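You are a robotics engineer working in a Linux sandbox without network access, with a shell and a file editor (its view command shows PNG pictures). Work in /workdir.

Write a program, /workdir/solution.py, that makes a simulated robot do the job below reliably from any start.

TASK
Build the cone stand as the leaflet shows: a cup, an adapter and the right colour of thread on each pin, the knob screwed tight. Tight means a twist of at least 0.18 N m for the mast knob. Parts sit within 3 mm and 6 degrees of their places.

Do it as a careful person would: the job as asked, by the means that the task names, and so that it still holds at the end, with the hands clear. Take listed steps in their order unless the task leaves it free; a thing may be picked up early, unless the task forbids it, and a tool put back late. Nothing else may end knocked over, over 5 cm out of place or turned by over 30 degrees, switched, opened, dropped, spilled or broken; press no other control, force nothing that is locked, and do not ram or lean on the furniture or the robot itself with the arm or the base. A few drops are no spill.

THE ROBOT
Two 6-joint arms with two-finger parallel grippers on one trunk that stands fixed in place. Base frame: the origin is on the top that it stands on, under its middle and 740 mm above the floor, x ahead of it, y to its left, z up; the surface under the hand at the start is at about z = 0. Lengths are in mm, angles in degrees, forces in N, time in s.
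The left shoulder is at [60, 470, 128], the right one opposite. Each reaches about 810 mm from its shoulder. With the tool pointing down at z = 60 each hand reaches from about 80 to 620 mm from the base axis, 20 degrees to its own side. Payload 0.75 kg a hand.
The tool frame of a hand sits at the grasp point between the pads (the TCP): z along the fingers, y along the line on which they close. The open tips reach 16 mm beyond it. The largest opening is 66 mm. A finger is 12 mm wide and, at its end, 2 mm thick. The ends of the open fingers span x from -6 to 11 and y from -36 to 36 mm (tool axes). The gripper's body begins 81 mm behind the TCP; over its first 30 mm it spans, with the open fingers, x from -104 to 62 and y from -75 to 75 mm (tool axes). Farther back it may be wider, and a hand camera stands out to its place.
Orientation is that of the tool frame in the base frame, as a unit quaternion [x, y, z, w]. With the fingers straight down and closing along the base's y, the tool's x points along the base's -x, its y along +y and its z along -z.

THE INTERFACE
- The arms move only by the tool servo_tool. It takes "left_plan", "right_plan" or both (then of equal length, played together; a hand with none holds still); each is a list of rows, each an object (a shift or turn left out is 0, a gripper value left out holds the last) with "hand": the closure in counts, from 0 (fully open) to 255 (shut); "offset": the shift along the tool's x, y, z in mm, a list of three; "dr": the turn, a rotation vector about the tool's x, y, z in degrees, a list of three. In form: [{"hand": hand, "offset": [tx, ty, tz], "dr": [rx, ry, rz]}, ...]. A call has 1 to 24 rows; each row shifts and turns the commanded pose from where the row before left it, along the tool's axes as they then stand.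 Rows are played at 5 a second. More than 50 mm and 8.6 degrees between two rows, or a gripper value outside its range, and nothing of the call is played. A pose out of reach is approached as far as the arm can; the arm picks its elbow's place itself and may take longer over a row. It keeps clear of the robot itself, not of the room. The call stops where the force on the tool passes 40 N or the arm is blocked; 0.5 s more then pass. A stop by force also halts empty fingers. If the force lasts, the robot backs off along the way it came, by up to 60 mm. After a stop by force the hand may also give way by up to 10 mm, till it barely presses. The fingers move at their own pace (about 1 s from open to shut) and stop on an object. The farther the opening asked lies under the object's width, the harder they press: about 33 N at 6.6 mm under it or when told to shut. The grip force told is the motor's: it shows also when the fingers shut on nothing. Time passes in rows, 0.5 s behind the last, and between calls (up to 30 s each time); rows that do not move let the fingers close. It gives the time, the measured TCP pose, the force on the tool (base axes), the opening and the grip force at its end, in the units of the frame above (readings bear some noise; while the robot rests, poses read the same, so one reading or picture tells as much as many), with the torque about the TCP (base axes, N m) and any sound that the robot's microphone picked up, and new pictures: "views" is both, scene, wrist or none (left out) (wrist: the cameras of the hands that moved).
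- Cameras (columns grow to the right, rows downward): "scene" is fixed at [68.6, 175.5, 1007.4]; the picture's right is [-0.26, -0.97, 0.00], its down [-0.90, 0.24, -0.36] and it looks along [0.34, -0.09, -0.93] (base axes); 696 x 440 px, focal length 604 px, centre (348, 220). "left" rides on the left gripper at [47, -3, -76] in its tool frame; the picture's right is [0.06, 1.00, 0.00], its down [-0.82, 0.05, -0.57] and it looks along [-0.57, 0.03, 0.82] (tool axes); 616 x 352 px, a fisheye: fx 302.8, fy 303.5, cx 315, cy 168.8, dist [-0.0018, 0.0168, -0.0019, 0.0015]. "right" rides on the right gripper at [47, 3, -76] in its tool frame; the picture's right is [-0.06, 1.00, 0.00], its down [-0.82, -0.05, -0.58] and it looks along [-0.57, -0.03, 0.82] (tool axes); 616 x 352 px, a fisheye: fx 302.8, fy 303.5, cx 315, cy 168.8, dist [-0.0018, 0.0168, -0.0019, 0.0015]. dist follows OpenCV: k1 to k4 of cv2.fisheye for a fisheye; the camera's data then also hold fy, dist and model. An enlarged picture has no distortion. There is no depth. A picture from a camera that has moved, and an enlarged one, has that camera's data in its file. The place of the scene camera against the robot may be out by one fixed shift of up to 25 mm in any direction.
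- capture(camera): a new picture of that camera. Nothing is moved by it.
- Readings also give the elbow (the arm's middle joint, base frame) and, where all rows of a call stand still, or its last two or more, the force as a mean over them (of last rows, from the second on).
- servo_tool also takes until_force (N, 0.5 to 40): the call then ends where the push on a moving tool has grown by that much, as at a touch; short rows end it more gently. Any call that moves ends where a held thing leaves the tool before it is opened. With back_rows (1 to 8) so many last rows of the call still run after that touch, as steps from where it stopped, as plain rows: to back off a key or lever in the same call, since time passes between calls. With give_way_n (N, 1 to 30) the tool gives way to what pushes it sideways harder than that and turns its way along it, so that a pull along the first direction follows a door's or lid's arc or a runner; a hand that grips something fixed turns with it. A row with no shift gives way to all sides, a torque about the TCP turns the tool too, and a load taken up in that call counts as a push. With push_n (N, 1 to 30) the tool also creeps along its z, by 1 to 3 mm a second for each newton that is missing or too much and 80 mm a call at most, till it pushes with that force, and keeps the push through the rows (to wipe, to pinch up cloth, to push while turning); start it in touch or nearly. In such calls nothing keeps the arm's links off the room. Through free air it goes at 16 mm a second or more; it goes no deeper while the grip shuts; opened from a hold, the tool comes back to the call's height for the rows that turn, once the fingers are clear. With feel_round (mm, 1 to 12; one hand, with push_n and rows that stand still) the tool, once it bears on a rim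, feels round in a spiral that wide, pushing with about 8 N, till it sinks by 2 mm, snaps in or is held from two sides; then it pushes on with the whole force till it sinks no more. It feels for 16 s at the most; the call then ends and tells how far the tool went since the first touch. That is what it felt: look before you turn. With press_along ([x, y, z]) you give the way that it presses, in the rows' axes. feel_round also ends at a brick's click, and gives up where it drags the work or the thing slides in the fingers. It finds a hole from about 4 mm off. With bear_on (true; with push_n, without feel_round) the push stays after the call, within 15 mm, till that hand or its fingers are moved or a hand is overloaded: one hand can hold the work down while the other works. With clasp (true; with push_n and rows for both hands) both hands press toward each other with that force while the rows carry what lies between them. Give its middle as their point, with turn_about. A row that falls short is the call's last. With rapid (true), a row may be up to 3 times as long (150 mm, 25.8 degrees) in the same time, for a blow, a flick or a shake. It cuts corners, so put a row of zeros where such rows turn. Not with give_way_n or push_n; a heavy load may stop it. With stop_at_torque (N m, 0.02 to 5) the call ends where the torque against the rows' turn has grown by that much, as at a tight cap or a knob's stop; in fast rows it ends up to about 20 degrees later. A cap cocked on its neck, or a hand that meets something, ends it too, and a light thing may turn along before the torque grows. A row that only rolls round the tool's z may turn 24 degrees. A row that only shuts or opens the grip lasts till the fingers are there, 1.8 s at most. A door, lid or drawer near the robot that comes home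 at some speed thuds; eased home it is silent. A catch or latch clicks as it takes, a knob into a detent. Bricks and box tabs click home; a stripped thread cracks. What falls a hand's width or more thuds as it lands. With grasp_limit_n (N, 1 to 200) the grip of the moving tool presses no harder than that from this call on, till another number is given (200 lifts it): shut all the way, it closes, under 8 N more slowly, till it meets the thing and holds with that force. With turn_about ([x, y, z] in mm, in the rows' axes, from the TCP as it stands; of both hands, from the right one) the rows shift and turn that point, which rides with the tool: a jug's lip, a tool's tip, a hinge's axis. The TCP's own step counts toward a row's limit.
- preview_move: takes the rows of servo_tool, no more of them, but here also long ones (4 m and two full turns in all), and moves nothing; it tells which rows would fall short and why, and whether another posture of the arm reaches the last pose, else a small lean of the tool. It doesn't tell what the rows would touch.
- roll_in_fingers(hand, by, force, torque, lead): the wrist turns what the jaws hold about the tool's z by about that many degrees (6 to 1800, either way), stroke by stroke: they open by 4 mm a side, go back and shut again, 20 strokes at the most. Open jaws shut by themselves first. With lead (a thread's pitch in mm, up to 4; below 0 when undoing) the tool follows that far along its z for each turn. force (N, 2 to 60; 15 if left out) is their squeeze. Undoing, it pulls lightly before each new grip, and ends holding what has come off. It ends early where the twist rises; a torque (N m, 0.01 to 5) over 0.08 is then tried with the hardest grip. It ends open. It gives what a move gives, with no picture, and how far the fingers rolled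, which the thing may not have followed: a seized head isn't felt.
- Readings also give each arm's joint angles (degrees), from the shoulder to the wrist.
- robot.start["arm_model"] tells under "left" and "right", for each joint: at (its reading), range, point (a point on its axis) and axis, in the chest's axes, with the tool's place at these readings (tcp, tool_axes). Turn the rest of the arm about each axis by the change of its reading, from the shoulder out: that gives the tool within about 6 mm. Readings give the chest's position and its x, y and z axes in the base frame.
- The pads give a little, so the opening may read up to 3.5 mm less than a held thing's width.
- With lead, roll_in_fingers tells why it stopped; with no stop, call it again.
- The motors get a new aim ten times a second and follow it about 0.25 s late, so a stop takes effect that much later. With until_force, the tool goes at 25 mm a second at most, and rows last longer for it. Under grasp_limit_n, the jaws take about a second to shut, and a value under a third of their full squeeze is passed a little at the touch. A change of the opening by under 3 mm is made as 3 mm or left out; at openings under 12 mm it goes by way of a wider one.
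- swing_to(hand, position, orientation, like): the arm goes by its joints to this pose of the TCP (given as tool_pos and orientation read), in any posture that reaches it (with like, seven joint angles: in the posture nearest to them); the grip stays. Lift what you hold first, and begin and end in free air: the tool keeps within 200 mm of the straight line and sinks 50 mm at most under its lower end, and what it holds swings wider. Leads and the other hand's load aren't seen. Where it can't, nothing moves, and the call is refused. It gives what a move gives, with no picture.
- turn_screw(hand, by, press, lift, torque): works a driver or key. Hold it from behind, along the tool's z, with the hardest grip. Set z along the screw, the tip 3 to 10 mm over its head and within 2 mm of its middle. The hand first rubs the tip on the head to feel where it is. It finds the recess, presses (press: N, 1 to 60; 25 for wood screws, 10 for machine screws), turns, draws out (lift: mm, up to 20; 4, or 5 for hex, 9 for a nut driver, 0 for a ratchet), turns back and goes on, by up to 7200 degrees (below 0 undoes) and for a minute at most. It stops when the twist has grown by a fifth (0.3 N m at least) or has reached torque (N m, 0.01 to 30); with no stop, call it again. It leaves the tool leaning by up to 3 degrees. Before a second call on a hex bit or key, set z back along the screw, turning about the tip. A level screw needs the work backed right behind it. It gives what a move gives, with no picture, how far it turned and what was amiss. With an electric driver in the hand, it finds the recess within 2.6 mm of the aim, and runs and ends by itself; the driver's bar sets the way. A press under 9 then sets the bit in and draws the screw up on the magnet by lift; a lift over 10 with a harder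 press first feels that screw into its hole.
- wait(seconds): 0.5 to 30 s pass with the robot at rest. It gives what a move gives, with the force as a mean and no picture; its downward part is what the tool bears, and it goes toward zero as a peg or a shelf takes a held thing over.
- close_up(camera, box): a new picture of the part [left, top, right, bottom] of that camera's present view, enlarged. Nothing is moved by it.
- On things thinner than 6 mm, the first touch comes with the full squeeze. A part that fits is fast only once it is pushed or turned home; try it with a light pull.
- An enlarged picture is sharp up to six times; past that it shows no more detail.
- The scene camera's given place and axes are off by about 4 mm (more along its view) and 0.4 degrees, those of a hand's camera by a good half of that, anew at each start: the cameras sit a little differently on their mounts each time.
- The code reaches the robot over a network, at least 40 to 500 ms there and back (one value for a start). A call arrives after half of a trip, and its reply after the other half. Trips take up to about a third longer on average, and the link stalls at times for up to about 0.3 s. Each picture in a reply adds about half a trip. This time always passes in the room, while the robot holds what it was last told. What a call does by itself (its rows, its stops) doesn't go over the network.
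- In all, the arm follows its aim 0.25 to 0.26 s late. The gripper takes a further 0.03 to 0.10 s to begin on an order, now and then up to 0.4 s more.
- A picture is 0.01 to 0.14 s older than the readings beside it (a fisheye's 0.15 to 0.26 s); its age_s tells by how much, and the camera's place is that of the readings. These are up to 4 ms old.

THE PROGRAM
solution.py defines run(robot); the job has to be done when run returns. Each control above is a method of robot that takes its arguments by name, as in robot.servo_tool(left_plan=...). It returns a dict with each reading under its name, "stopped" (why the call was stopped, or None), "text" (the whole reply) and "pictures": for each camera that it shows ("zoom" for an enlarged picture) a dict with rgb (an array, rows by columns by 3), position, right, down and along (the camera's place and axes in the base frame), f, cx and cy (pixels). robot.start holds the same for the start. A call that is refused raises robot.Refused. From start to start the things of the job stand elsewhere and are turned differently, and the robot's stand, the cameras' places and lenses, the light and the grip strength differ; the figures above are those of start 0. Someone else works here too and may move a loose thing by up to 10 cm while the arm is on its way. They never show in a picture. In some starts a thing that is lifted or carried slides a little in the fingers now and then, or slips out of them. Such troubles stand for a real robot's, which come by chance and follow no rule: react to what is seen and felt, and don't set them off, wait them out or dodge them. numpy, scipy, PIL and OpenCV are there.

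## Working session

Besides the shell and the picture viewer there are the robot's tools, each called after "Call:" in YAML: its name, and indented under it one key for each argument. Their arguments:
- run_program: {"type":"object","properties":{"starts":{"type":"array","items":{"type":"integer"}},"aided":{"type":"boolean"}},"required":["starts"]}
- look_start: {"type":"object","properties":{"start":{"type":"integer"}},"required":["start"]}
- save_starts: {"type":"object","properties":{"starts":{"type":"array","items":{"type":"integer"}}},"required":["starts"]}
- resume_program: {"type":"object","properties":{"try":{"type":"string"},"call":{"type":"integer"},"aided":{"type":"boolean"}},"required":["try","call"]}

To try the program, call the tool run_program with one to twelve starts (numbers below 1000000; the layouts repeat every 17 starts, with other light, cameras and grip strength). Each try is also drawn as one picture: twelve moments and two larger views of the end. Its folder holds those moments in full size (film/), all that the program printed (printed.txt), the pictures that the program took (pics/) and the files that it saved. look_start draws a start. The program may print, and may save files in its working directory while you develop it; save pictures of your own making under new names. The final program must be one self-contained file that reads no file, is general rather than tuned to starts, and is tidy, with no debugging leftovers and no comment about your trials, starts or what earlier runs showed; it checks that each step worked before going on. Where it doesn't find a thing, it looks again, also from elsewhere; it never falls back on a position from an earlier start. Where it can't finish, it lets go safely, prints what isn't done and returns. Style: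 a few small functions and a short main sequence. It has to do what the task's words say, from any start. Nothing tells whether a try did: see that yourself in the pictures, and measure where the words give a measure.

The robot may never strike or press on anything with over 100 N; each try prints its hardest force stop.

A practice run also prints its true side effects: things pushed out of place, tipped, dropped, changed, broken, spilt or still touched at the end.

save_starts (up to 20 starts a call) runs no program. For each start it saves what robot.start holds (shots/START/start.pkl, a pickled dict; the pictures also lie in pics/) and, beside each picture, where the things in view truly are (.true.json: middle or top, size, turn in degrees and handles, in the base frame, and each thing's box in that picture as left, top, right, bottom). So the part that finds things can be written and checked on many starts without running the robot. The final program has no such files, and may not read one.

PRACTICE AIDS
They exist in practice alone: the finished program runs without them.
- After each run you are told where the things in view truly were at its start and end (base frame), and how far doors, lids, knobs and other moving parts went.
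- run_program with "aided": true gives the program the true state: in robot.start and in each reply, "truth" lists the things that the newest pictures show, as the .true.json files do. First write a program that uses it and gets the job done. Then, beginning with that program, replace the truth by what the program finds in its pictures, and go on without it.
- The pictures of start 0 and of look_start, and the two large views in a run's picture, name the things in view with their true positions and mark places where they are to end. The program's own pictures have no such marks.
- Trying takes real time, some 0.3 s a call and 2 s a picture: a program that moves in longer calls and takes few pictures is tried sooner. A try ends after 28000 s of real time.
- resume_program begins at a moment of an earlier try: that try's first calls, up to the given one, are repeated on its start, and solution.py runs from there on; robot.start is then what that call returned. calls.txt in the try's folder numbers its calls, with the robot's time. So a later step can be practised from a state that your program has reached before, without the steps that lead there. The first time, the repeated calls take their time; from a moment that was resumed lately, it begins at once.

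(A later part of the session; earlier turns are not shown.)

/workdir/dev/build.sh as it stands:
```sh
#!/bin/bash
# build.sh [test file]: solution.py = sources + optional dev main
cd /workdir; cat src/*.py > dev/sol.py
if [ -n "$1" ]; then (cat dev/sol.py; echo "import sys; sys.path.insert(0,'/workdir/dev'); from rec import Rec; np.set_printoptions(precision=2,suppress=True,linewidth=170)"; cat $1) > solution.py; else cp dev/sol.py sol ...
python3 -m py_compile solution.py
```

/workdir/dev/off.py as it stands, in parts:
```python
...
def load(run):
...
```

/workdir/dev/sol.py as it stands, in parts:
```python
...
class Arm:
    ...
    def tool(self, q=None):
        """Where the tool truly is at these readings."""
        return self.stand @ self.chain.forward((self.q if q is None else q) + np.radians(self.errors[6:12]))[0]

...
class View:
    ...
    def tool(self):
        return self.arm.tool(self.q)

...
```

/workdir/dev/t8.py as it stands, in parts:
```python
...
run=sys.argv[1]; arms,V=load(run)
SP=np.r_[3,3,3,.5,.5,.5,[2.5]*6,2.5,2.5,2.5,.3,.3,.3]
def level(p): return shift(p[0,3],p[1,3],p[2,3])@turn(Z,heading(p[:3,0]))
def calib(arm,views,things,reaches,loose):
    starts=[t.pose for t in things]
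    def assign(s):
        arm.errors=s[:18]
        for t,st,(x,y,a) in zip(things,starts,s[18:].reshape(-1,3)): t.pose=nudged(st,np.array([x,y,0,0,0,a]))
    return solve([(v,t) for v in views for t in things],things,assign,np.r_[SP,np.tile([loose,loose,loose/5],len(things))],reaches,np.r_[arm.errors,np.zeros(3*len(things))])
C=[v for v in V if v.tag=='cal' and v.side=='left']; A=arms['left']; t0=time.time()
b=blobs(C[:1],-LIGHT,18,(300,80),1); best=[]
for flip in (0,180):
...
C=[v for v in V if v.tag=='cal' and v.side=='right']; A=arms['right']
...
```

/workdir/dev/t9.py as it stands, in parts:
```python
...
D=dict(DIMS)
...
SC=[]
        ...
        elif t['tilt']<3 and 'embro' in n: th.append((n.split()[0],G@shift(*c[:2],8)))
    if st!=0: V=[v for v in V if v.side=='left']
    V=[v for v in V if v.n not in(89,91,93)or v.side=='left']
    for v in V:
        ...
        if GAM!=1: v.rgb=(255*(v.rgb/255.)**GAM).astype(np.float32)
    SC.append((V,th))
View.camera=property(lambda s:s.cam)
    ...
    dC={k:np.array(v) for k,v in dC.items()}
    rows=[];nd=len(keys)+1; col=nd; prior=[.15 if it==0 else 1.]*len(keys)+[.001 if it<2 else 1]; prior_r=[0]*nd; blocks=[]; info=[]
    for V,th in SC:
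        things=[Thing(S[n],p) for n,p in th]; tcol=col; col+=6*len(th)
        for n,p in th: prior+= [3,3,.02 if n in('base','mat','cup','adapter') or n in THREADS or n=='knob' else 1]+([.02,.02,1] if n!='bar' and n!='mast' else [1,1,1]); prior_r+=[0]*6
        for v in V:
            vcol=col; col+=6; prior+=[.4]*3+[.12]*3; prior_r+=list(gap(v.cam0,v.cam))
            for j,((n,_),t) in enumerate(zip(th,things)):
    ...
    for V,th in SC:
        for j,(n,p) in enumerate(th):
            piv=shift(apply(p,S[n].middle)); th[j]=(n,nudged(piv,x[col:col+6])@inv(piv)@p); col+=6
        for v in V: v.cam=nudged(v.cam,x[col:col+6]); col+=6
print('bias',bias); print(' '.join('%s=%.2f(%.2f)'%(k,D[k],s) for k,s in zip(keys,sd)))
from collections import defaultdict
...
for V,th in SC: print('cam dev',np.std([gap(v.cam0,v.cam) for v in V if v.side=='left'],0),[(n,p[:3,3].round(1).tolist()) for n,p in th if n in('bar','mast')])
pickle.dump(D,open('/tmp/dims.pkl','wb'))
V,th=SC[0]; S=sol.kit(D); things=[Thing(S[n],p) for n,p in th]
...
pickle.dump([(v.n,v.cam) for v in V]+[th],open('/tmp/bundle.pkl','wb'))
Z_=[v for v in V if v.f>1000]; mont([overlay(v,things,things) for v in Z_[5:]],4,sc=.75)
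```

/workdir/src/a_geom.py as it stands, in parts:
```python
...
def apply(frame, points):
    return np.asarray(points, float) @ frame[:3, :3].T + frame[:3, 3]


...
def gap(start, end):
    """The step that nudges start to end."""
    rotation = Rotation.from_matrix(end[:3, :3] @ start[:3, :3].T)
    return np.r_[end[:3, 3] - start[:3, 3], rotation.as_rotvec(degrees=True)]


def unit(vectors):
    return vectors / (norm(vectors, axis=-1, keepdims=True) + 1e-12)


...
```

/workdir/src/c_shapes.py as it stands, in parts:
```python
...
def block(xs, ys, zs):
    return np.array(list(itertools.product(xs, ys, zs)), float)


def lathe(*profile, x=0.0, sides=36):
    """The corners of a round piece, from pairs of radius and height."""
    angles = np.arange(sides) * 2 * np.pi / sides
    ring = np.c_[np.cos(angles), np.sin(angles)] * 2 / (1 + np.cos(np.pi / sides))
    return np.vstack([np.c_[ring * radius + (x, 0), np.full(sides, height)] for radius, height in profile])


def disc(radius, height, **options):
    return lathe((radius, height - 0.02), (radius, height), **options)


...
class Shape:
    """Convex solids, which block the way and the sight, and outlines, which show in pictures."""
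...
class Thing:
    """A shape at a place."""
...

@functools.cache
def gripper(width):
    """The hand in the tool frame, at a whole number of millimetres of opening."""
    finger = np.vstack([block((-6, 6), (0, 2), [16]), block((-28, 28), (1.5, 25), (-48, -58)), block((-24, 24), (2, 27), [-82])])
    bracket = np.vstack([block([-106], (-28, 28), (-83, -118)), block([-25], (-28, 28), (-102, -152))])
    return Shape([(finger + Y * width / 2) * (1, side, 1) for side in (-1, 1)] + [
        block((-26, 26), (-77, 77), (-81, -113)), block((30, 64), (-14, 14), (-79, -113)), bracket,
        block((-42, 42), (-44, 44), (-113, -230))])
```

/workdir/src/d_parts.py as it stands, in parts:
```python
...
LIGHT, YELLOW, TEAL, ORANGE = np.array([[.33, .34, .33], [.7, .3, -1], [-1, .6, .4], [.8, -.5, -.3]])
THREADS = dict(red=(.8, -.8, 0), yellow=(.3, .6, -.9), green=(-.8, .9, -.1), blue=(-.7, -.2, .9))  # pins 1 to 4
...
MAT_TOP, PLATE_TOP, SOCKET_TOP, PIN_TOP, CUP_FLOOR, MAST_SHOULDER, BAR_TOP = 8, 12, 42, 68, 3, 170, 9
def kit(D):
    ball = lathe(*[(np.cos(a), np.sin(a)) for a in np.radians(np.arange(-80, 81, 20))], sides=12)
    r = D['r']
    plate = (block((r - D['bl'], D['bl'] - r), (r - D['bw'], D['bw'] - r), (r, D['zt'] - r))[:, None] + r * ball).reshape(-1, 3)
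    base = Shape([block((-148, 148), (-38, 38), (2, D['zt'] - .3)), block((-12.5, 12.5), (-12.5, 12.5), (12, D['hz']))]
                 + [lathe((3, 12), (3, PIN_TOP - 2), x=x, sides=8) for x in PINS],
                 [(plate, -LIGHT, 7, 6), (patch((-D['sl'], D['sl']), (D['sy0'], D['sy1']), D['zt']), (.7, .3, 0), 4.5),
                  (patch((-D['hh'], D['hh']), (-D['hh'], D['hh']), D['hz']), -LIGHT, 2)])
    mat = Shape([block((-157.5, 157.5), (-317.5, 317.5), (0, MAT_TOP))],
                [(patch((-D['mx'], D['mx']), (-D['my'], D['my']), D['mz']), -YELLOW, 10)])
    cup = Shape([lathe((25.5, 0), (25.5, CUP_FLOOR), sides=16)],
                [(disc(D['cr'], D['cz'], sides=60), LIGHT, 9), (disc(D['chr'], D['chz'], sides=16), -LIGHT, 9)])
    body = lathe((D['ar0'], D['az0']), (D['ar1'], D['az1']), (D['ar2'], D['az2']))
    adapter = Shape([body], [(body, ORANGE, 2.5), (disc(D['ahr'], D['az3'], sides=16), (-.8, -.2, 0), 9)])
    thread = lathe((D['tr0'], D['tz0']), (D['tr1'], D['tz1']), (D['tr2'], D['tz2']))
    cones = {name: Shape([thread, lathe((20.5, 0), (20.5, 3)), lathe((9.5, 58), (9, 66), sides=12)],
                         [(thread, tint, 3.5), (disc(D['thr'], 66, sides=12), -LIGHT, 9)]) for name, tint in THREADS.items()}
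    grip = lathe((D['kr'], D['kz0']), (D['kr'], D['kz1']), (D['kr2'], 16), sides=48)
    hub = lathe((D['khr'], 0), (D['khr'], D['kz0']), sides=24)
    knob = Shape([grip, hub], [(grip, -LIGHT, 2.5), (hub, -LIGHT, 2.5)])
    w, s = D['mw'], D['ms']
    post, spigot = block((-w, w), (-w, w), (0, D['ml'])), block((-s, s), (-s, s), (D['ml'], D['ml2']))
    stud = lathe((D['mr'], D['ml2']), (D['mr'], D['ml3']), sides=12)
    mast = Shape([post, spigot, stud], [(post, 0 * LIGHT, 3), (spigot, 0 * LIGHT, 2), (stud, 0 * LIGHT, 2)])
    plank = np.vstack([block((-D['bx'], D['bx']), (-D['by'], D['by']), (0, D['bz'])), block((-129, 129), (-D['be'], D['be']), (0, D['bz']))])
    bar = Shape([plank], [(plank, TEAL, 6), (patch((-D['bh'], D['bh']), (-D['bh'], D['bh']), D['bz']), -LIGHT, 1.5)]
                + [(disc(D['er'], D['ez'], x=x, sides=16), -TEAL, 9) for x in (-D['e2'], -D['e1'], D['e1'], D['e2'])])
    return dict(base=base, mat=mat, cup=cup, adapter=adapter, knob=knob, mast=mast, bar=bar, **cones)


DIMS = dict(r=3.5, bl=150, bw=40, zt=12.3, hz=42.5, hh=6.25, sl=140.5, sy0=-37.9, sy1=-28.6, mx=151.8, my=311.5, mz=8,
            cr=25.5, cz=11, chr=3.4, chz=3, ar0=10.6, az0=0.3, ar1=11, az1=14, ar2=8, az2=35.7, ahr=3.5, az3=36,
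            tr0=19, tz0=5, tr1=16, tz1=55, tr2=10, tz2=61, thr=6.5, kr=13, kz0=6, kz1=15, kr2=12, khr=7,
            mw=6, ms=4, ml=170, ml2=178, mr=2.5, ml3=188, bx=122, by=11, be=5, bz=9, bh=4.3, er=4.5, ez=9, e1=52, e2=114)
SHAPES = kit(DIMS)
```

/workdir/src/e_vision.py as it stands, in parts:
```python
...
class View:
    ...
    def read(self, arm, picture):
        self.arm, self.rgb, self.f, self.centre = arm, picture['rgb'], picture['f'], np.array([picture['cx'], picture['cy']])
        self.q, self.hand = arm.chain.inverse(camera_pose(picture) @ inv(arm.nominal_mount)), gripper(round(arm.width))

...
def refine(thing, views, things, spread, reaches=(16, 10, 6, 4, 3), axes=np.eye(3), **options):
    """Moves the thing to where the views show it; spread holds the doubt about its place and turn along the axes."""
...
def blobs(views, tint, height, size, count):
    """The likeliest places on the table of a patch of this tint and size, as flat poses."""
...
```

View /tmp/m.png

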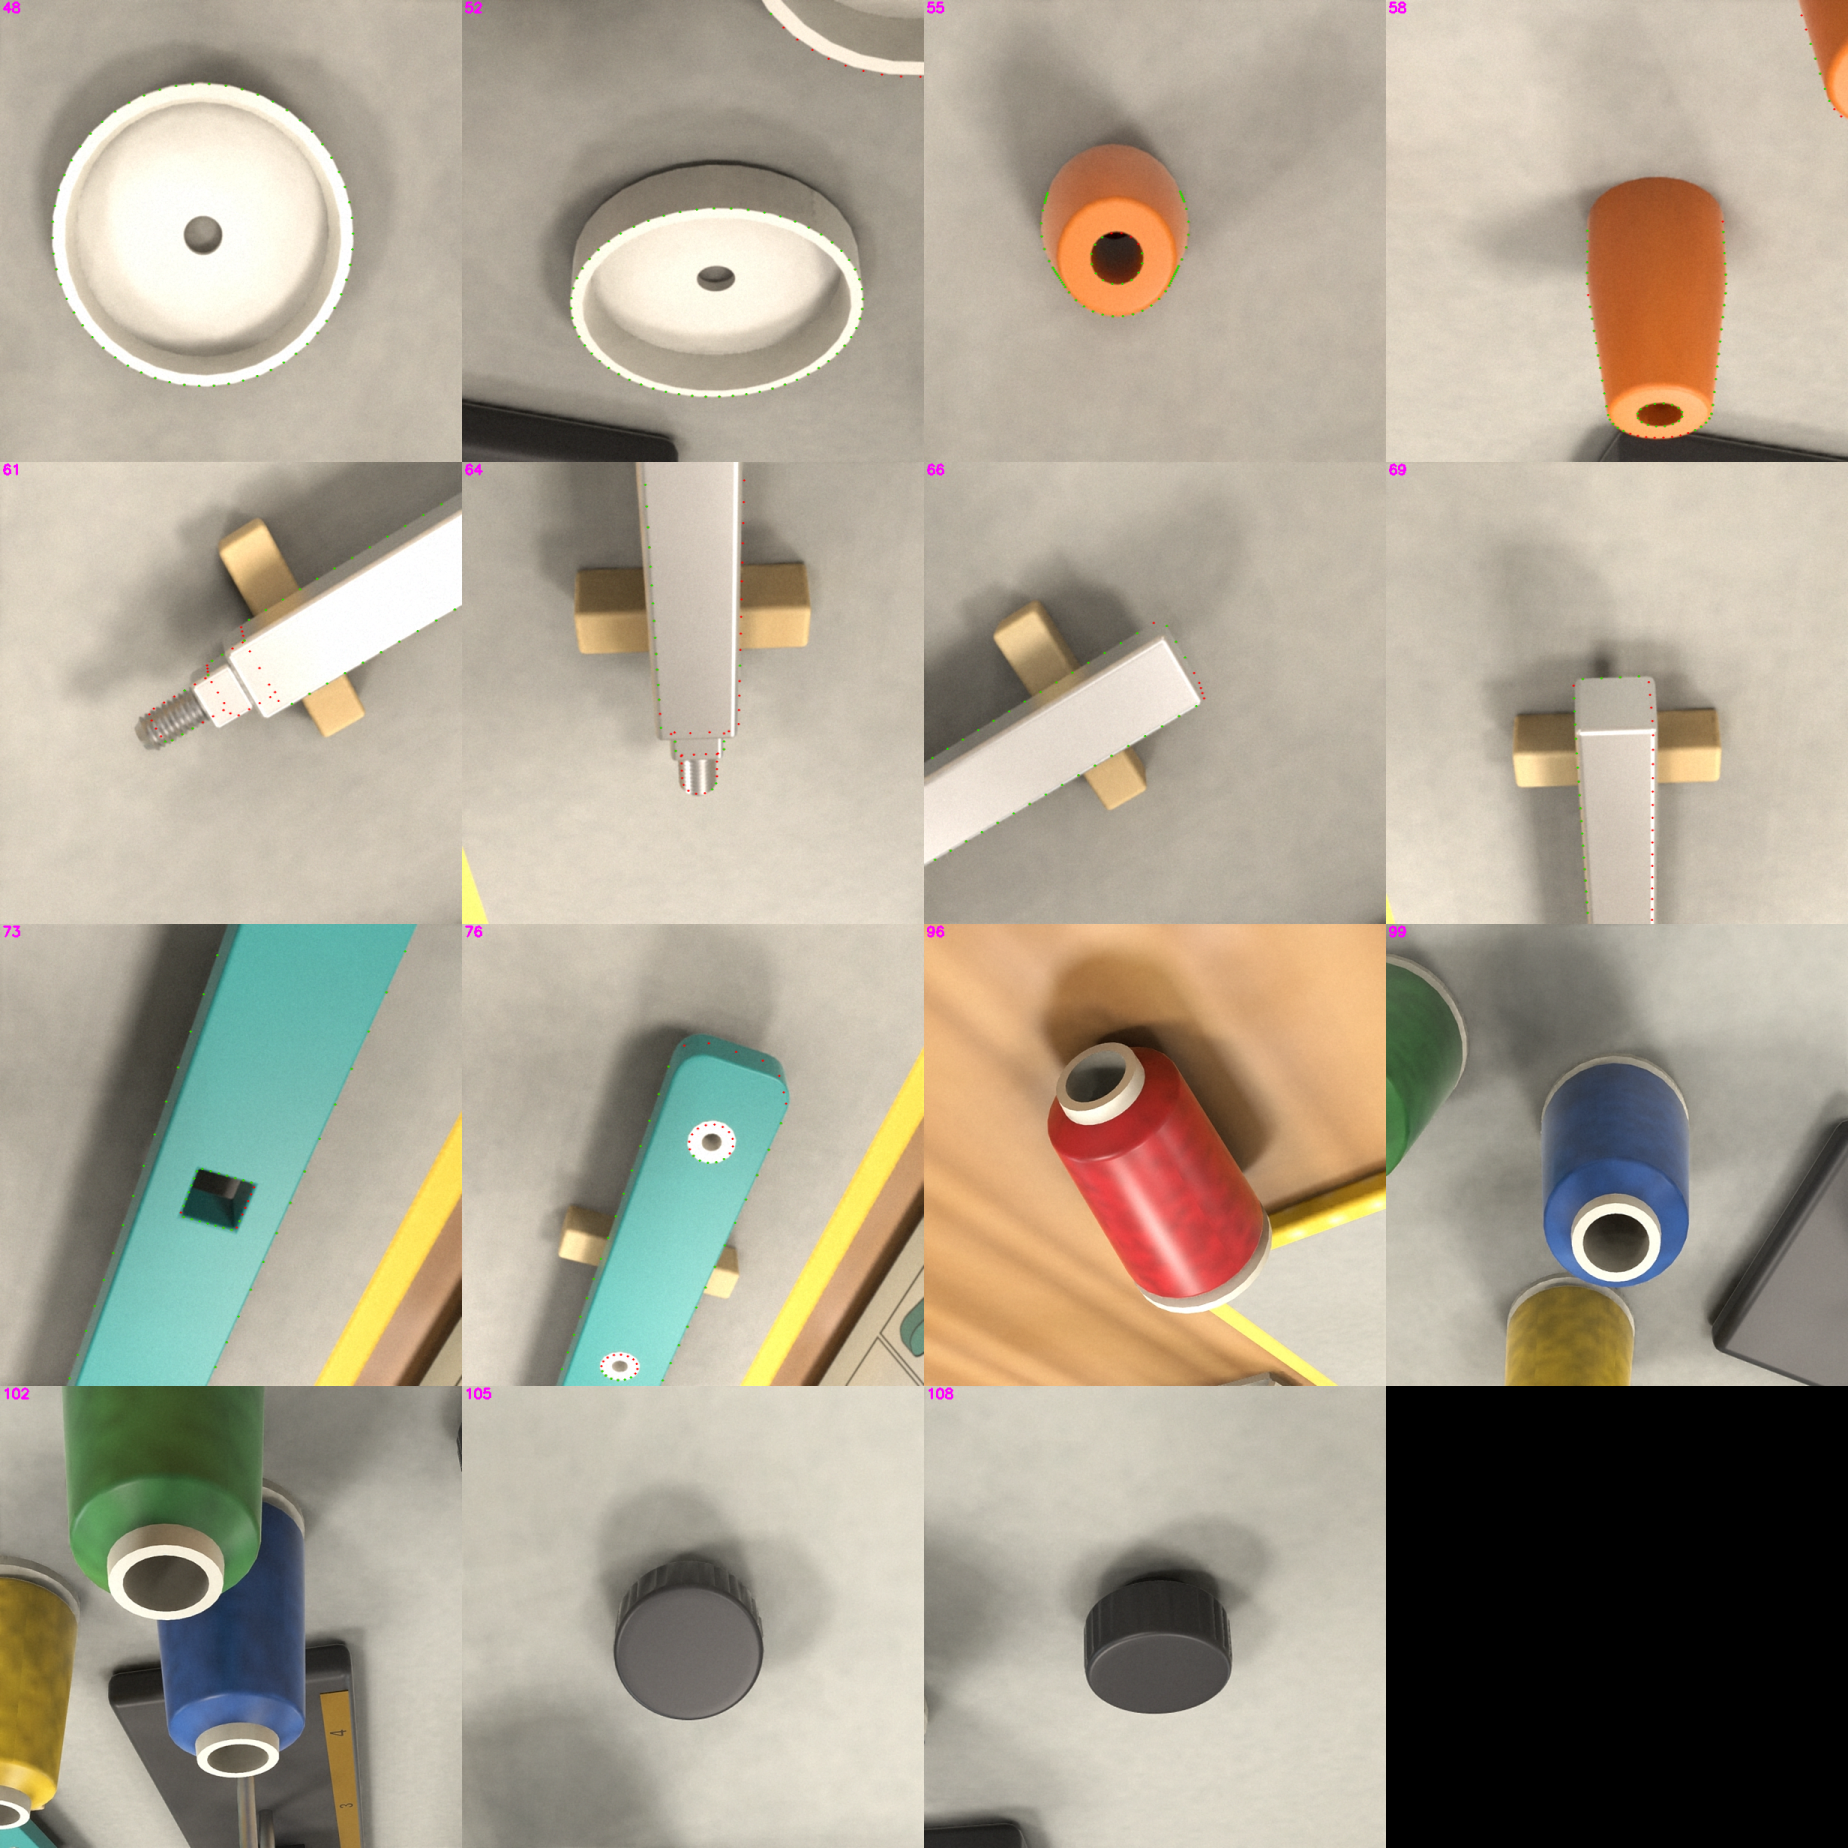

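```bash
cd /workdir; python3 - <<'E'
import re
s=open('src/c_shapes.py').read()
i=s.index('@functools.cache')
s=s[:i]+'''@functools.cache
def fingers(width):
    """The fingers in the tool frame, at a whole number of millimetres of opening."""
    finger = np.vstack([block((-6, 6), (0, 2), [16]), block((-28, 28), (1.5, 25), (-48, -58)), block((-24, 24), (2, 27), [-82])])
    return Shape([(finger + Y * width / 2) * (1, side, 1) for side in (-1, 1)])


PALM = Shape([block((-26, 26), (-77, 77), (-81, -113)), block((30, 64), (-14, 14), (-79, -113)),
              np.vstack([block([-106], (-28, 28), (-83, -118)), block([-25], (-28, 28), (-102, -152))]),
              block((-42, 42), (-44, 44), (-113, -230))])
'''
open('src/c_shapes.py','w').write(s)
s=open('src/e_vision.py').read().replace('gripper(round','fingers(round'); open('src/e_vision.py','w').write(s)
s=open('src/d_parts.py').read()
s=s.replace("(0, MAT_TOP))]","(0, MAT_TOP - 1.5))]").replace("(25.5, CUP_FLOOR)","(25.5, 1.5)").replace("(2, D['zt'] - .3)","(2, D['zt'] - .6)").replace("(12, D['hz'])","(12, D['hz'] - .3)")
s=s.replace("D['hz']), -LIGHT, 2)])","D['hz']), -LIGHT, 2)] + [(lathe((D['pr'], 20), (D['pr'], D['pz']), (D['pr2'], D['pz2']), x=x, sides=24) + Y * D['py'], 0 * LIGHT, 3, 21) for x in (-D['p2'], -D['p1'], D['p1'], D['p2'])]\n + [(disc(D['pr2'], D['pz2'], x=x, sides=12) + Y * D['py'], LIGHT, 3) for x in (-D['p2'], -D['p1'], D['p1'], D['p2'])])")
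s=s.replace("DIMS = dict(","DIMS = dict(pr=3, pz=65, pr2=1.7, pz2=68, py=0, p1=52, p2=114, ").replace("lathe((3, 12), (3, PIN_TOP - 2)","lathe((2.7, 12), (2.7, PIN_TOP - 4)")
s=s.replace("r=3.5,","r=4.4,").replace("zt=12.3, hz=42.5, hh=6.25, sl=140.5, sy0=-37.9, sy1=-28.6, mx=151.8, my=311.5, mz=8","zt=13, hz=42.7, hh=6.45, sl=140.3, sy0=-38, sy1=-29, mx=152.2, my=312.2, mz=7.8")
s=s.replace("ar0=10.6, az0=0.3, ar1=11, az1=14, ar2=8, az2=35.7, ahr=3.5","ar0=11, az0=0.3, ar1=11, az1=12, ar2=7.8, az2=35.4, ahr=3.4").replace("tr0=19, tz0=5, tr1=16, tz1=55, tr2=10, tz2=61","tr0=19.8, tz0=6, tr1=16, tz1=56, tr2=10.5, tz2=61")
s=s.replace("mw=6, ms=4, ml=170, ml2=178, mr=2.5","mw=5.8, ms=3.8, ml=170, ml2=177, mr=2.8").replace("bx=122, by=11, be=5, bz=9, bh=4.3","bx=124, by=11, be=7.5, bz=8.8, bh=4.5")
open('src/d_parts.py','w').write(s)
s=open('dev/t8.py').read()
s=s.replace("SP=np.r_[3,3,3,","SP=np.r_[10,10,4,").replace(".5,.5,.5,[2.5]",".5,.5,1,[2.5]")
s=s.replace("b=blobs(C[:1]","if 'start12' in run: C=[C[1],C[2],C[0]]+C[3:]\nb=blobs(C[:1]").replace("np.r_[SP,","np.r_[SP*(np.r_[.001,.001,1,1,1,.001,.001,[1]*11] if arm.side=='left' else 1),")
open('dev/t8.py','w').write(s)
s=open('dev/t9.py').read()
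s=s.replace("prior=[.15 if it==0 else 1.]*len(keys)","prior=[.001 if k in('zt','az0') else .15 if it==0 else 1. for k in keys]").replace("    if st!=0: V=[v for v in V if v.side=='left']\n","").replace("Z_[5:]],4,sc=.75","Z_[:5]+Z_[15:]],4,sc=.7")
s=s.replace("    SC.append((V,th))","    for j,(n,p) in enumerate(th):\n        if n in THREADS or n=='knob':\n            t=Thing(SHAPES[n],p); refine(t,[v for v in V if v.side=='right' and v.tag=='part'],[],[5,5,.01,.01,.01,.01],(24,12,6)); th[j]=(n,t.pose)\n    SC.append((V,th))").replace("[3,3,.02 if n in('base','mat','cup','adapter') or n in THREADS or n=='knob' else 1]","[3,3,.02 if n in('base','mat','cup','adapter') or n in THREADS or n=='knob' else 1]")
open('dev/t9.py','w').write(s)
E
dev/build.sh; cd dev; for s in 0 14 12; do python3 t8.py 009_start$s | tail -12 | cut -c1-200; done;  rm -f /tmp/dims.pkl; python3 t9.py 2.2 009_start0 009_start14 009_start12;  python3 t9.py 1 009_start0 009_start14 009_start12
```

```text
7 0.8465974625144176 [-0.    0.    2.55  0.48  0.4  -0.   -0.   -0.35 -0.02 -2.65 -0.76 -2.31  2.53 -0.12  1.53 -0.36 -0.15  0.03]
13 0.8539053905390539 [-0.    0.    3.12  0.27  0.18 -0.   -0.    0.1  -0.08 -2.62 -0.83 -2.14  2.22 -0.4   1.33 -0.35 -0.09  0.03]
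1.7178165912628174 [384.18 155.09   8.  ] -89.28995375654235 [379.4  155.17  -0.01] -179.29481127032685
[[0.91 0.86 0.81 0.92 0.9  0.83 0.77 0.81 0.79 0.87 0.61 0.75 0.72 0.87 0.85 0.91 0.8  0.7  0.72 0.63 0.89 0.8  0.87 0.85 0.89 0.79]
 [0.27 0.32 0.44 0.33 0.38 0.29 0.58 0.55 0.32 0.35 0.55 0.44 0.33 0.31 0.39 0.14 0.47 0.18 0.36 0.21 0.3  0.28 0.28 0.19 0.34 0.14]]
1 0.9229122055674518 [ 2.49  0.76  0.12  0.01  0.03 -0.07 -0.42  0.13 -0.41  0.33 -0.16 -0.21 -0.11 -0.13 -0.02 -0.01 -0.   -0.  ]
2 0.9113636363636364 [ 8.93  0.8   0.28  0.03  0.03  0.03  0.2  -0.22 -0.03  0.19 -0.35  0.5   2.22  0.41  0.01  0.03  0.12  0.  ]
3 0.9005424954792043 [ 8.26  3.16  0.99 -0.06 -0.15 -0.03 -0.16 -0.34  0.38  0.5  -0.63  0.08  2.69  0.72 -0.41 -0.01  0.23 -0.01]
5 0.9162264150943397 [11.04  3.18 -0.   -0.13 -0.29 -0.02 -0.1  -0.35  0.69  0.6  -0.8   0.17  2.77  1.99 -3.05 -0.04  0.14 -0.02]
8 0.9141818181818182 [13.05  0.18  1.29  0.07 -0.21  0.05  0.3   0.07  0.42  0.43 -0.72  0.61  2.66  2.57 -2.41  0.12  0.04 -0.02]
[[0.9  0.92 0.84 0.92 0.7  0.89 0.91 0.87 0.   0.89 0.63 0.8 ]
 [0.15 0.17 0.23 0.21 0.23 0.15 0.19 0.12 0.   0.26 0.35 0.51]]
7 0.9012976799056233 [-0.    0.   -1.24  0.29  0.48 -0.   -0.   -0.48 -0.27 -1.34  1.4  -5.43 -0.06  1.87 -0.37  0.13 -0.22  0.06]
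13 0.899934022432373 [-0.    0.   -1.3   0.21  0.47 -0.   -0.   -0.52 -0.14 -1.39  1.36 -5.49  0.    1.93 -0.33  0.13 -0.22  0.06]
1.8158342838287354 [375.23 153.47   8.  ] -89.57429309371447 [370.35 153.26   0.04] -179.59375516992705
[[0.89 0.82 0.82 0.92 0.89 0.87 0.9  0.86 0.83 0.89 0.88 0.77 0.85 0.86 0.86 0.91 0.85 0.75 0.78 0.79 0.91 0.8  0.87 0.76 0.88 0.78]
 [0.18 0.08 0.35 0.46 0.16 0.17 0.18 0.11 0.29 0.08 0.25 0.28 0.18 0.24 0.24 0.09 0.14 0.06 0.19 0.09 0.18 0.17 0.16 0.09 0.24 0.31]]
1 0.8813559322033898 [ 4.94  2.82  1.72 -0.02 -0.02 -0.02 -0.11  0.01 -0.23 -1.37  3.3  -1.03 -0.4  -0.25 -0.6  -0.01  0.06 -0.01]
2 0.8850574712643678 [10.5   0.75  0.47  0.01  0.03  0.14  0.87  0.14 -0.74 -1.77  3.55  0.15  2.4  -1.34 -0.75 -0.11  0.12  0.02]
3 0.863342566943675 [10.76  4.39  0.19  0.2   0.01  0.11  0.71 -0.18 -0.05 -1.91  3.37 -0.04  2.85 -1.01 -1.17 -0.16  0.08  0.01]
5 0.8654743390357699 [11.4   2.15 -0.29  0.    0.17  0.14  0.85 -0.09 -0.31 -1.95  3.39  0.13  2.43 -0.36 -2.63 -0.11 -0.02  0.01]
8 0.8663594470046083 [10.89  2.73 -1.55  0.04  0.07  0.12  0.72  0.   -0.35 -1.9   3.4  -0.02  2.45 -0.3  -3.8  -0.16 -0.    0.01]
[[0.89 0.81 0.86 0.82 0.66 0.79 0.84 0.7  0.   0.8  0.   0.66]
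 [0.22 0.16 0.17 0.22 0.21 0.13 0.22 0.18 0.   0.04 0.   0.15]]
7 0.8550847457627119 [ 0.   -0.    3.1   0.54  0.52 -0.    0.    0.01 -0.62 -4.47 -0.14 -2.11 -3.98  1.03  2.81  0.02  0.12  0.02]
13 0.7736442232119466 [ 0.   -0.    0.39 -0.01  0.09 -0.   -0.    0.62 -0.66 -4.35  0.09 -1.78 -4.04  0.44  0.54 -0.12  0.2   0.02]
1.7137255668640137 [387.25 108.92   8.  ] -88.74648494936443 [382.33 108.87   0.03] -178.79300566237023
[[0.89 0.9  0.88 0.75 0.74 0.92 0.52 0.42 0.86 0.6  0.87 0.79 0.76 0.85 0.73 0.63 0.54 0.29 0.83 0.64 0.46 0.41 0.84 0.69]
 [0.26 0.08 0.35 0.47 0.34 0.27 1.04 0.99 0.23 0.33 0.29 0.3  0.26 0.3  0.6  0.41 1.   1.33 0.61 0.7  1.13 0.88 0.25 0.36]]
1 0.8970588235294118 [ 8.4   7.35  1.09 -0.1  -0.03  0.    0.    1.16 -0.69 -2.19  0.06  0.25 -0.6  -0.11 -0.54  0.03  0.02  0.  ]
2 0.8958677685950414 [19.32  0.92  0.99 -0.08  0.04  0.22  1.39  0.83 -0.39 -1.63  0.44  2.08 -0.57 -1.75  0.5   0.11 -0.06  0.05]
3 0.8914835164835165 [20.47  3.45  0.58  0.01  0.01  0.23  1.45  0.35  0.29 -1.58  0.4   2.12 -0.69 -3.07  0.34  0.22 -0.08  0.07]
5 0.8831640058055152 [24.67  4.97  0.64  0.02  0.12  0.24  1.47 -0.38  0.59 -1.64  0.98  2.21 -0.75 -0.52  3.92  0.37 -0.26  0.04]
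8 0.8041825095057035 [25.52 -0.02  2.68 -0.25 -0.29  0.25  1.55  0.44 -0.25 -1.2   1.02  2.25  0.14  1.08  4.88  0.42 -0.3   0.02]
[[0.72 0.56 0.89 0.81 0.27 0.51 0.87 0.63 0.67 0.77 0.83 0.75 0.   0.78 0.   0.55]
 [0.8  0.8  0.19 0.2  1.4  0.68 0.31 0.22 0.32 0.28 0.15 0.39 0.   0.13 1.12 0.23]]
bias -0.026629868315730783
pr=2.95(0.02) pz=64.48(0.09) pr2=1.35(0.01) pz2=67.78(0.02) py=-0.06(0.02) p1=52.10(0.02) p2=114.22(0.03) r=4.48(0.05) bl=150.16(0.04) bw=40.07(0.02) zt=13.00(0.00) hz=42.69(0.03) hh=6.49(0.01) sl=140.32(0.04) sy0=-38.05(0.01) sy1=-28.95(0.01) mx=152.35(0.03) my=312.48(0.04) mz=7.63(0.03) cr=25.58(0.01) cz=11.31(0.04) chr=3.38(0.01) chz=3.28(0.05) ar0=10.99(0.01) az0=0.30(0.00) ar1=11.01(0.02) az1=12.83(0.17) ar2=7.81(0.02) az2=35.79(0.05) ahr=3.40(0.01) az3=36.34(0.04) tr0=20.22(0.01) tz0=6.45(0.04) tr1=16.31(0.01) tz1=58.83(0.05) tr2=10.57(1.00) tz2=60.92(1.00) thr=7.06(0.02) kr=13.05(0.02) kz0=4.56(0.09) kz1=14.54(0.09) kr2=11.55(0.10) khr=8.61(0.14) mw=5.72(0.01) ms=3.76(0.02) ml=169.18(0.07) ml2=176.38(0.07) mr=2.77(0.02) ml3=187.40(0.08) bx=125.43(0.30) by=10.94(0.01) be=8.38(0.18) bz=8.72(0.04) bh=4.59(0.01) er=4.12(0.01) ez=8.99(0.03) e1=52.10(0.03) e2=114.20(0.04)
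mat0:5870/0.07 base3:228/0.09 base7:188/0.06 mast0:592/0.05 mast1:120/0.09 mast2:149/0.24 base4:103/0.15 base8:83/0.10 cup0:1360/0.04 adapter0:1492/0.07 adapter1:498/0.04 base0:583/0.06 base1:1271/0.03 base2:413/0.07 base9:85/0.09 bar0:557/0.03 base5:135/0.08 bar1:224/0.04 bar4:59/0.19 bar5:18/0.33 bar2:134/0.13 bar3:144/0.12 cup1:431/0.06 base6:108/0.07 base10:74/0.05 yellow0:437/0.09 blue0:612/0.06 green0:465/0.07 blue1:104/0.48 green1:78/0.43 knob0:412/0.06 yellow1:17/0.48 knob1:9/0.53 red0:313/0.07 red1:62/0.54
cam dev [0.28 0.3  0.51 0.12 0.07 0.08] [('mast', [273.0, 243.6, 23.9]), ('bar', [494.6, 156.7, 17.9])]
cam dev [0.21 0.2  0.24 0.05 0.04 0.04] [('mast', [264.5, 242.4, 23.4]), ('bar', [485.7, 154.5, 18.0])]
cam dev [0.45 0.44 0.54 0.11 0.11 0.07] [('mast', [275.3, 196.1, 23.5]), ('bar', [497.9, 111.5, 17.8])]
bias 0.11366138224101942
pr=2.93(0.02) pz=64.51(0.09) pr2=1.33(0.01) pz2=67.80(0.02) py=-0.05(0.02) p1=52.09(0.02) p2=114.28(0.03) r=4.46(0.05) bl=150.23(0.04) bw=40.08(0.02) zt=13.00(0.00) hz=42.69(0.03) hh=6.41(0.01) sl=140.38(0.04) sy0=-38.06(0.01) sy1=-28.96(0.01) mx=152.45(0.03) my=312.61(0.04) mz=7.67(0.03) cr=25.56(0.01) cz=11.22(0.04) chr=3.40(0.01) chz=3.19(0.04) ar0=10.95(0.01) az0=0.30(0.00) ar1=10.96(0.02) az1=12.10(0.18) ar2=7.81(0.02) az2=35.78(0.04) ahr=3.39(0.01) az3=36.31(0.04) tr0=20.04(0.01) tz0=6.87(0.04) tr1=16.08(0.01) tz1=59.24(0.05) tr2=10.57(1.00) tz2=60.92(1.00) thr=7.10(0.02) kr=13.09(0.02) kz0=4.63(0.08) kz1=14.49(0.09) kr2=11.62(0.09) khr=8.89(0.11) mw=5.70(0.01) ms=3.75(0.02) ml=169.03(0.07) ml2=176.32(0.07) mr=2.81(0.02) ml3=187.21(0.08) bx=126.23(0.14) by=10.91(0.01) be=8.95(0.12) bz=8.69(0.04) bh=4.55(0.01) er=4.52(0.01) ez=8.99(0.03) e1=52.11(0.03) e2=114.28(0.03)
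mat0:5818/0.08 base3:236/0.09 base7:187/0.07 mast0:588/0.06 mast1:113/0.13 mast2:145/0.24 base4:107/0.15 base8:83/0.12 cup0:1358/0.04 adapter0:1502/0.04 adapter1:500/0.06 base0:592/0.05 base1:1274/0.03 base2:415/0.07 base9:88/0.11 bar0:561/0.03 base5:134/0.09 bar1:224/0.04 bar4:57/0.11 bar5:18/0.49 bar2:133/0.05 bar3:144/0.06 cup1:431/0.06 base6:110/0.10 base10:73/0.06 yellow0:457/0.08 blue0:670/0.07 green0:553/0.09 blue1:106/0.47 green1:72/0.47 knob0:422/0.05 yellow1:16/0.41 knob1:18/0.33 red0:327/0.08 red1:61/0.46
cam dev [0.27 0.25 0.49 0.13 0.07 0.08] [('mast', [273.0, 243.5, 23.9]), ('bar', [494.6, 156.7, 18.0])]
cam dev [0.22 0.22 0.24 0.05 0.04 0.04] [('mast', [264.5, 242.3, 23.3]), ('bar', [485.7, 154.4, 18.1])]
cam dev [0.46 0.43 0.53 0.12 0.11 0.07] [('mast', [275.3, 196.0, 23.5]), ('bar', [497.9, 111.4, 17.9])]
```

View /tmp/m.png

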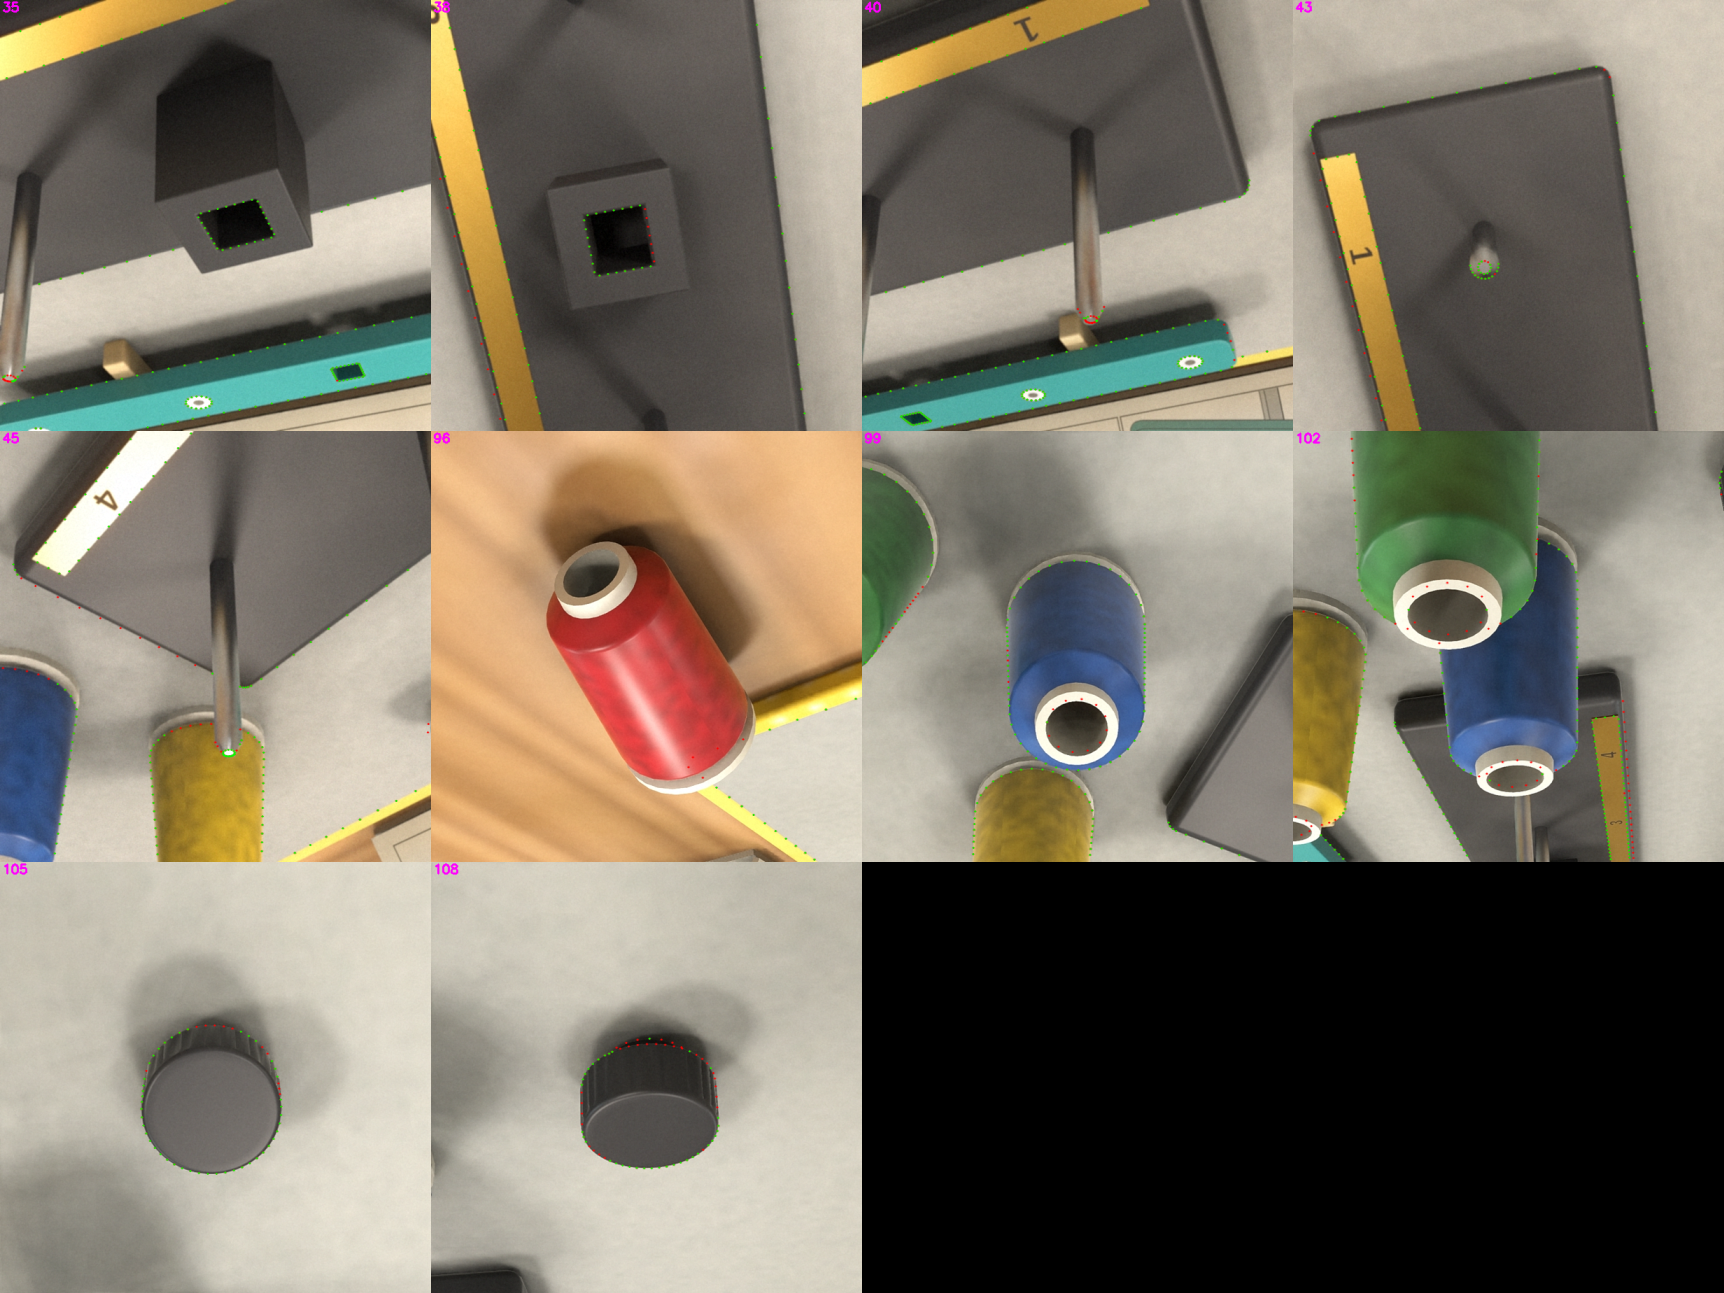

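```bash
cd /workdir/dev; python3 - <<'E'
s=open('t9.py').read()
s=s.replace("pickle.dump(D,open","pickle.dump([[(v.n,v.side,v.q,v.cam,v.f,v.tag) for v in V] for V,th in SC],open('/tmp/cams.pkl','wb'))\npickle.dump(D,open").replace("prior+=[.4]*3+[.12]*3","prior+=[1.]*3+[.3]*3")
open('t9.py','w').write(s)
E
python3 t9.py 1 009_start0 009_start14 009_start12 | tail -3; cat > t10.py <<'E'
from off import *
from scipy.optimize import least_squares
CC=pickle.load(open('/tmp/cams.pkl','rb'))
for run,C in zip(('009_start0','009_start14','009_start12'),CC):
    arms,_=load(run); A=arms['left']; ch=A.chain
    C=[c for c in C if c[1]=='left']; Q=np.array([c[2] for c in C]); ways=np.zeros((len(C),6))
    for i in range(1,len(C)): d=Q[i]-Q[i-1]; ways[i]=np.where(abs(d)>.005,np.sign(d),ways[i-1])
    use=[i for i,c in enumerate(C) if c[4]<520 and i>0]; LD=np.array([ch.load(q) for q in Q])
    P0=ch.points.copy(); AX=ch.axes.copy(); T0=ch.tool.copy()
    def res(x,mode):
        A.errors=x[:18]; e=x[18:]; out=[]; ch.points=P0.copy(); ch.axes=AX.copy(); ch.tool=T0.copy()
        if 'len' in mode:
            u=unit(P0[2]-P0[1])*e[0]*5; f=unit(P0[4]-P0[2])*e[1]*5; ch.points[2:]+=u; ch.points[3:]+=f; ch.tool[:3,3]+=u+f
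        if 'axes' in mode:
            ch.axes=unit(AX+e[32:50].reshape(6,3)*.01)
        if 'pts' in mode: ch.points+=e[50:68].reshape(6,3)*2
        for i in use:
            dq=np.zeros(6)
            if 'load' in mode: dq+=e[2:8]*LD[i]*.3
            if 'back' in mode: dq+=e[8:14]*ways[i]*.3
            if 'scale' in mode: dq+=e[14:20]*(Q[i]-Q.mean(0))
            if 'sin' in mode: dq+=e[20:26]*np.sin(Q[i])+e[26:32]*np.cos(Q[i])
            cam=A.tool(Q[i]+np.radians(dq))@A.mount; G=C[i][3]; p=apply(G,[0,0,200]); 
            g=gap(cam,G); g[:3]=p-apply(cam,[0,0,200]); out.append(g)
        return np.array(out)
    for mode in ([],['len'],['load'],['back'],['scale'],['sin'],['axes'],['pts'],['load','back'],['load','back','sin']):
        r=least_squares(lambda x:np.r_[(res(x,mode)/[.3,.3,.3,.1,.1,.1]).ravel(),x[:18]/5,x[18:]],np.zeros(86),max_nfev=4)
        e=r.x[18:]; print(run,mode,res(r.x,mode).std(0),e[abs(e)>1e-4][:12] if len(mode)<3 else '')
E
python3 t10.py
```

```text
cam dev [0.37 0.35 0.69 0.16 0.11 0.11] [('mast', [272.8, 243.7, 23.7]), ('bar', [494.4, 157.0, 17.8])]
cam dev [0.27 0.32 0.32 0.07 0.06 0.05] [('mast', [264.4, 242.4, 23.3]), ('bar', [485.5, 154.6, 17.9])]
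cam dev [0.62 0.63 0.73 0.16 0.15 0.1 ] [('mast', [275.3, 196.1, 23.5]), ('bar', [497.7, 111.6, 17.8])]
009_start0 [] [0.31 0.4  0.26 0.1  0.08 0.03] []
009_start0 ['len'] [0.3  0.38 0.15 0.1  0.08 0.04] [-0.06  0.22]
009_start0 ['load'] [0.29 0.38 0.25 0.1  0.08 0.03] [-0.03  0.03  0.35 -0.71]
009_start0 ['back'] [0.28 0.38 0.22 0.09 0.08 0.03] [ 0.05  0.02  0.03 -0.09  0.17  0.01]
009_start0 ['scale'] [0.28 0.38 0.18 0.09 0.08 0.04] [ 0.15  0.14  0.09 -0.17  0.09  0.01]
009_start0 ['sin'] [0.27 0.38 0.18 0.09 0.07 0.04] [ 0.03 -0.01  0.14 -0.09  0.17  0.02 -0.16 -0.72 -0.1   0.27 -0.12  0.01]
009_start0 ['axes'] [0.29 0.38 0.22 0.1  0.08 0.04] [ 0.81 -1.13  0.    0.03 -0.04 -0.15  0.03 -0.05 -0.21 -0.03  0.    0.2 ]
009_start0 ['pts'] [0.28 0.36 0.15 0.1  0.07 0.03] [ 0.2   0.09  0.03 -0.04  0.3  -0.21  0.28  0.38 -0.06 -0.12 -0.55  0.16]
009_start0 ['load', 'back'] [0.27 0.36 0.21 0.09 0.08 0.03] [-0.02  0.08  0.15 -0.42  0.04  0.03  0.03 -0.07  0.16  0.02]
009_start0 ['load', 'back', 'sin'] [0.26 0.35 0.16 0.08 0.07 0.04] 
009_start14 [] [0.21 0.15 0.19 0.04 0.04 0.02] []
009_start14 ['len'] [0.16 0.14 0.11 0.03 0.04 0.02] [0.1  0.15]
009_start14 ['load'] [0.18 0.14 0.19 0.04 0.04 0.02] [-0.02 -0.18 -0.1   0.07]
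009_start14 ['back'] [0.19 0.16 0.18 0.04 0.04 0.02] [ 0.01 -0.01 -0.   -0.05  0.04  0.01]
009_start14 ['scale'] [0.16 0.15 0.12 0.03 0.04 0.02] [0.04 0.11 0.13 0.03 0.06 0.01]
009_start14 ['sin'] [0.13 0.14 0.12 0.04 0.04 0.02] [-0.05  0.03 -0.05  0.06  0.27  0.01 -0.08 -0.27 -0.14 -0.15 -0.04  0.  ]
009_start14 ['axes'] [0.17 0.13 0.2  0.04 0.04 0.02] [ 0.41 -0.33  0.    0.01 -0.01 -0.05 -0.01  0.01 -0.07 -0.06 -0.05 -0.05]
009_start14 ['pts'] [0.15 0.14 0.11 0.03 0.04 0.02] [ 0.01  0.02 -0.04  0.05 -0.07 -0.14  0.17  0.22 -0.08 -0.07 -0.15  0.17]
009_start14 ['load', 'back'] [0.17 0.15 0.18 0.04 0.04 0.02] [-0.02 -0.15 -0.17  0.16  0.01  0.    0.01 -0.04  0.04  0.01]
009_start14 ['load', 'back', 'sin'] [0.12 0.14 0.1  0.04 0.04 0.02] 
009_start12 [] [0.47 0.63 0.34 0.11 0.11 0.05] []
009_start12 ['len'] [0.46 0.62 0.29 0.1  0.11 0.05] [0.02 0.18]
009_start12 ['load'] [0.44 0.6  0.31 0.11 0.12 0.05] [-0.04 -0.29 -0.06 -0.14]
009_start12 ['back'] [0.4  0.56 0.34 0.09 0.1  0.06] [-0.07 -0.02  0.09 -0.01  0.31  0.06]
009_start12 ['scale'] [0.43 0.54 0.28 0.1  0.11 0.06] [-0.18 -0.01  0.16  0.08  0.22 -0.  ]
009_start12 ['sin'] [0.43 0.48 0.3  0.1  0.11 0.06] [-0.05 -0.01 -0.15 -0.01  0.21  0.01  0.13 -0.02 -0.14 -1.15 -0.14 -0.  ]
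009_start12 ['axes'] [0.45 0.58 0.32 0.11 0.11 0.05] [-0.61 -0.05  0.    0.18 -0.33 -0.38  0.23 -0.42 -0.49  0.34  0.08 -0.24]
009_start12 ['pts'] [0.43 0.47 0.28 0.09 0.1  0.05] [-0.1  -0.43 -0.01  0.01 -0.01 -0.13  0.24  0.48 -0.55 -0.26  0.09  0.06]
009_start12 ['load', 'back'] [0.37 0.54 0.3  0.09 0.11 0.06] [-0.06 -0.29 -0.05  0.11 -0.06  0.04  0.11  0.03  0.32  0.07]
009_start12 ['load', 'back', 'sin'] [0.29 0.38 0.31 0.08 0.09 0.06] 
```

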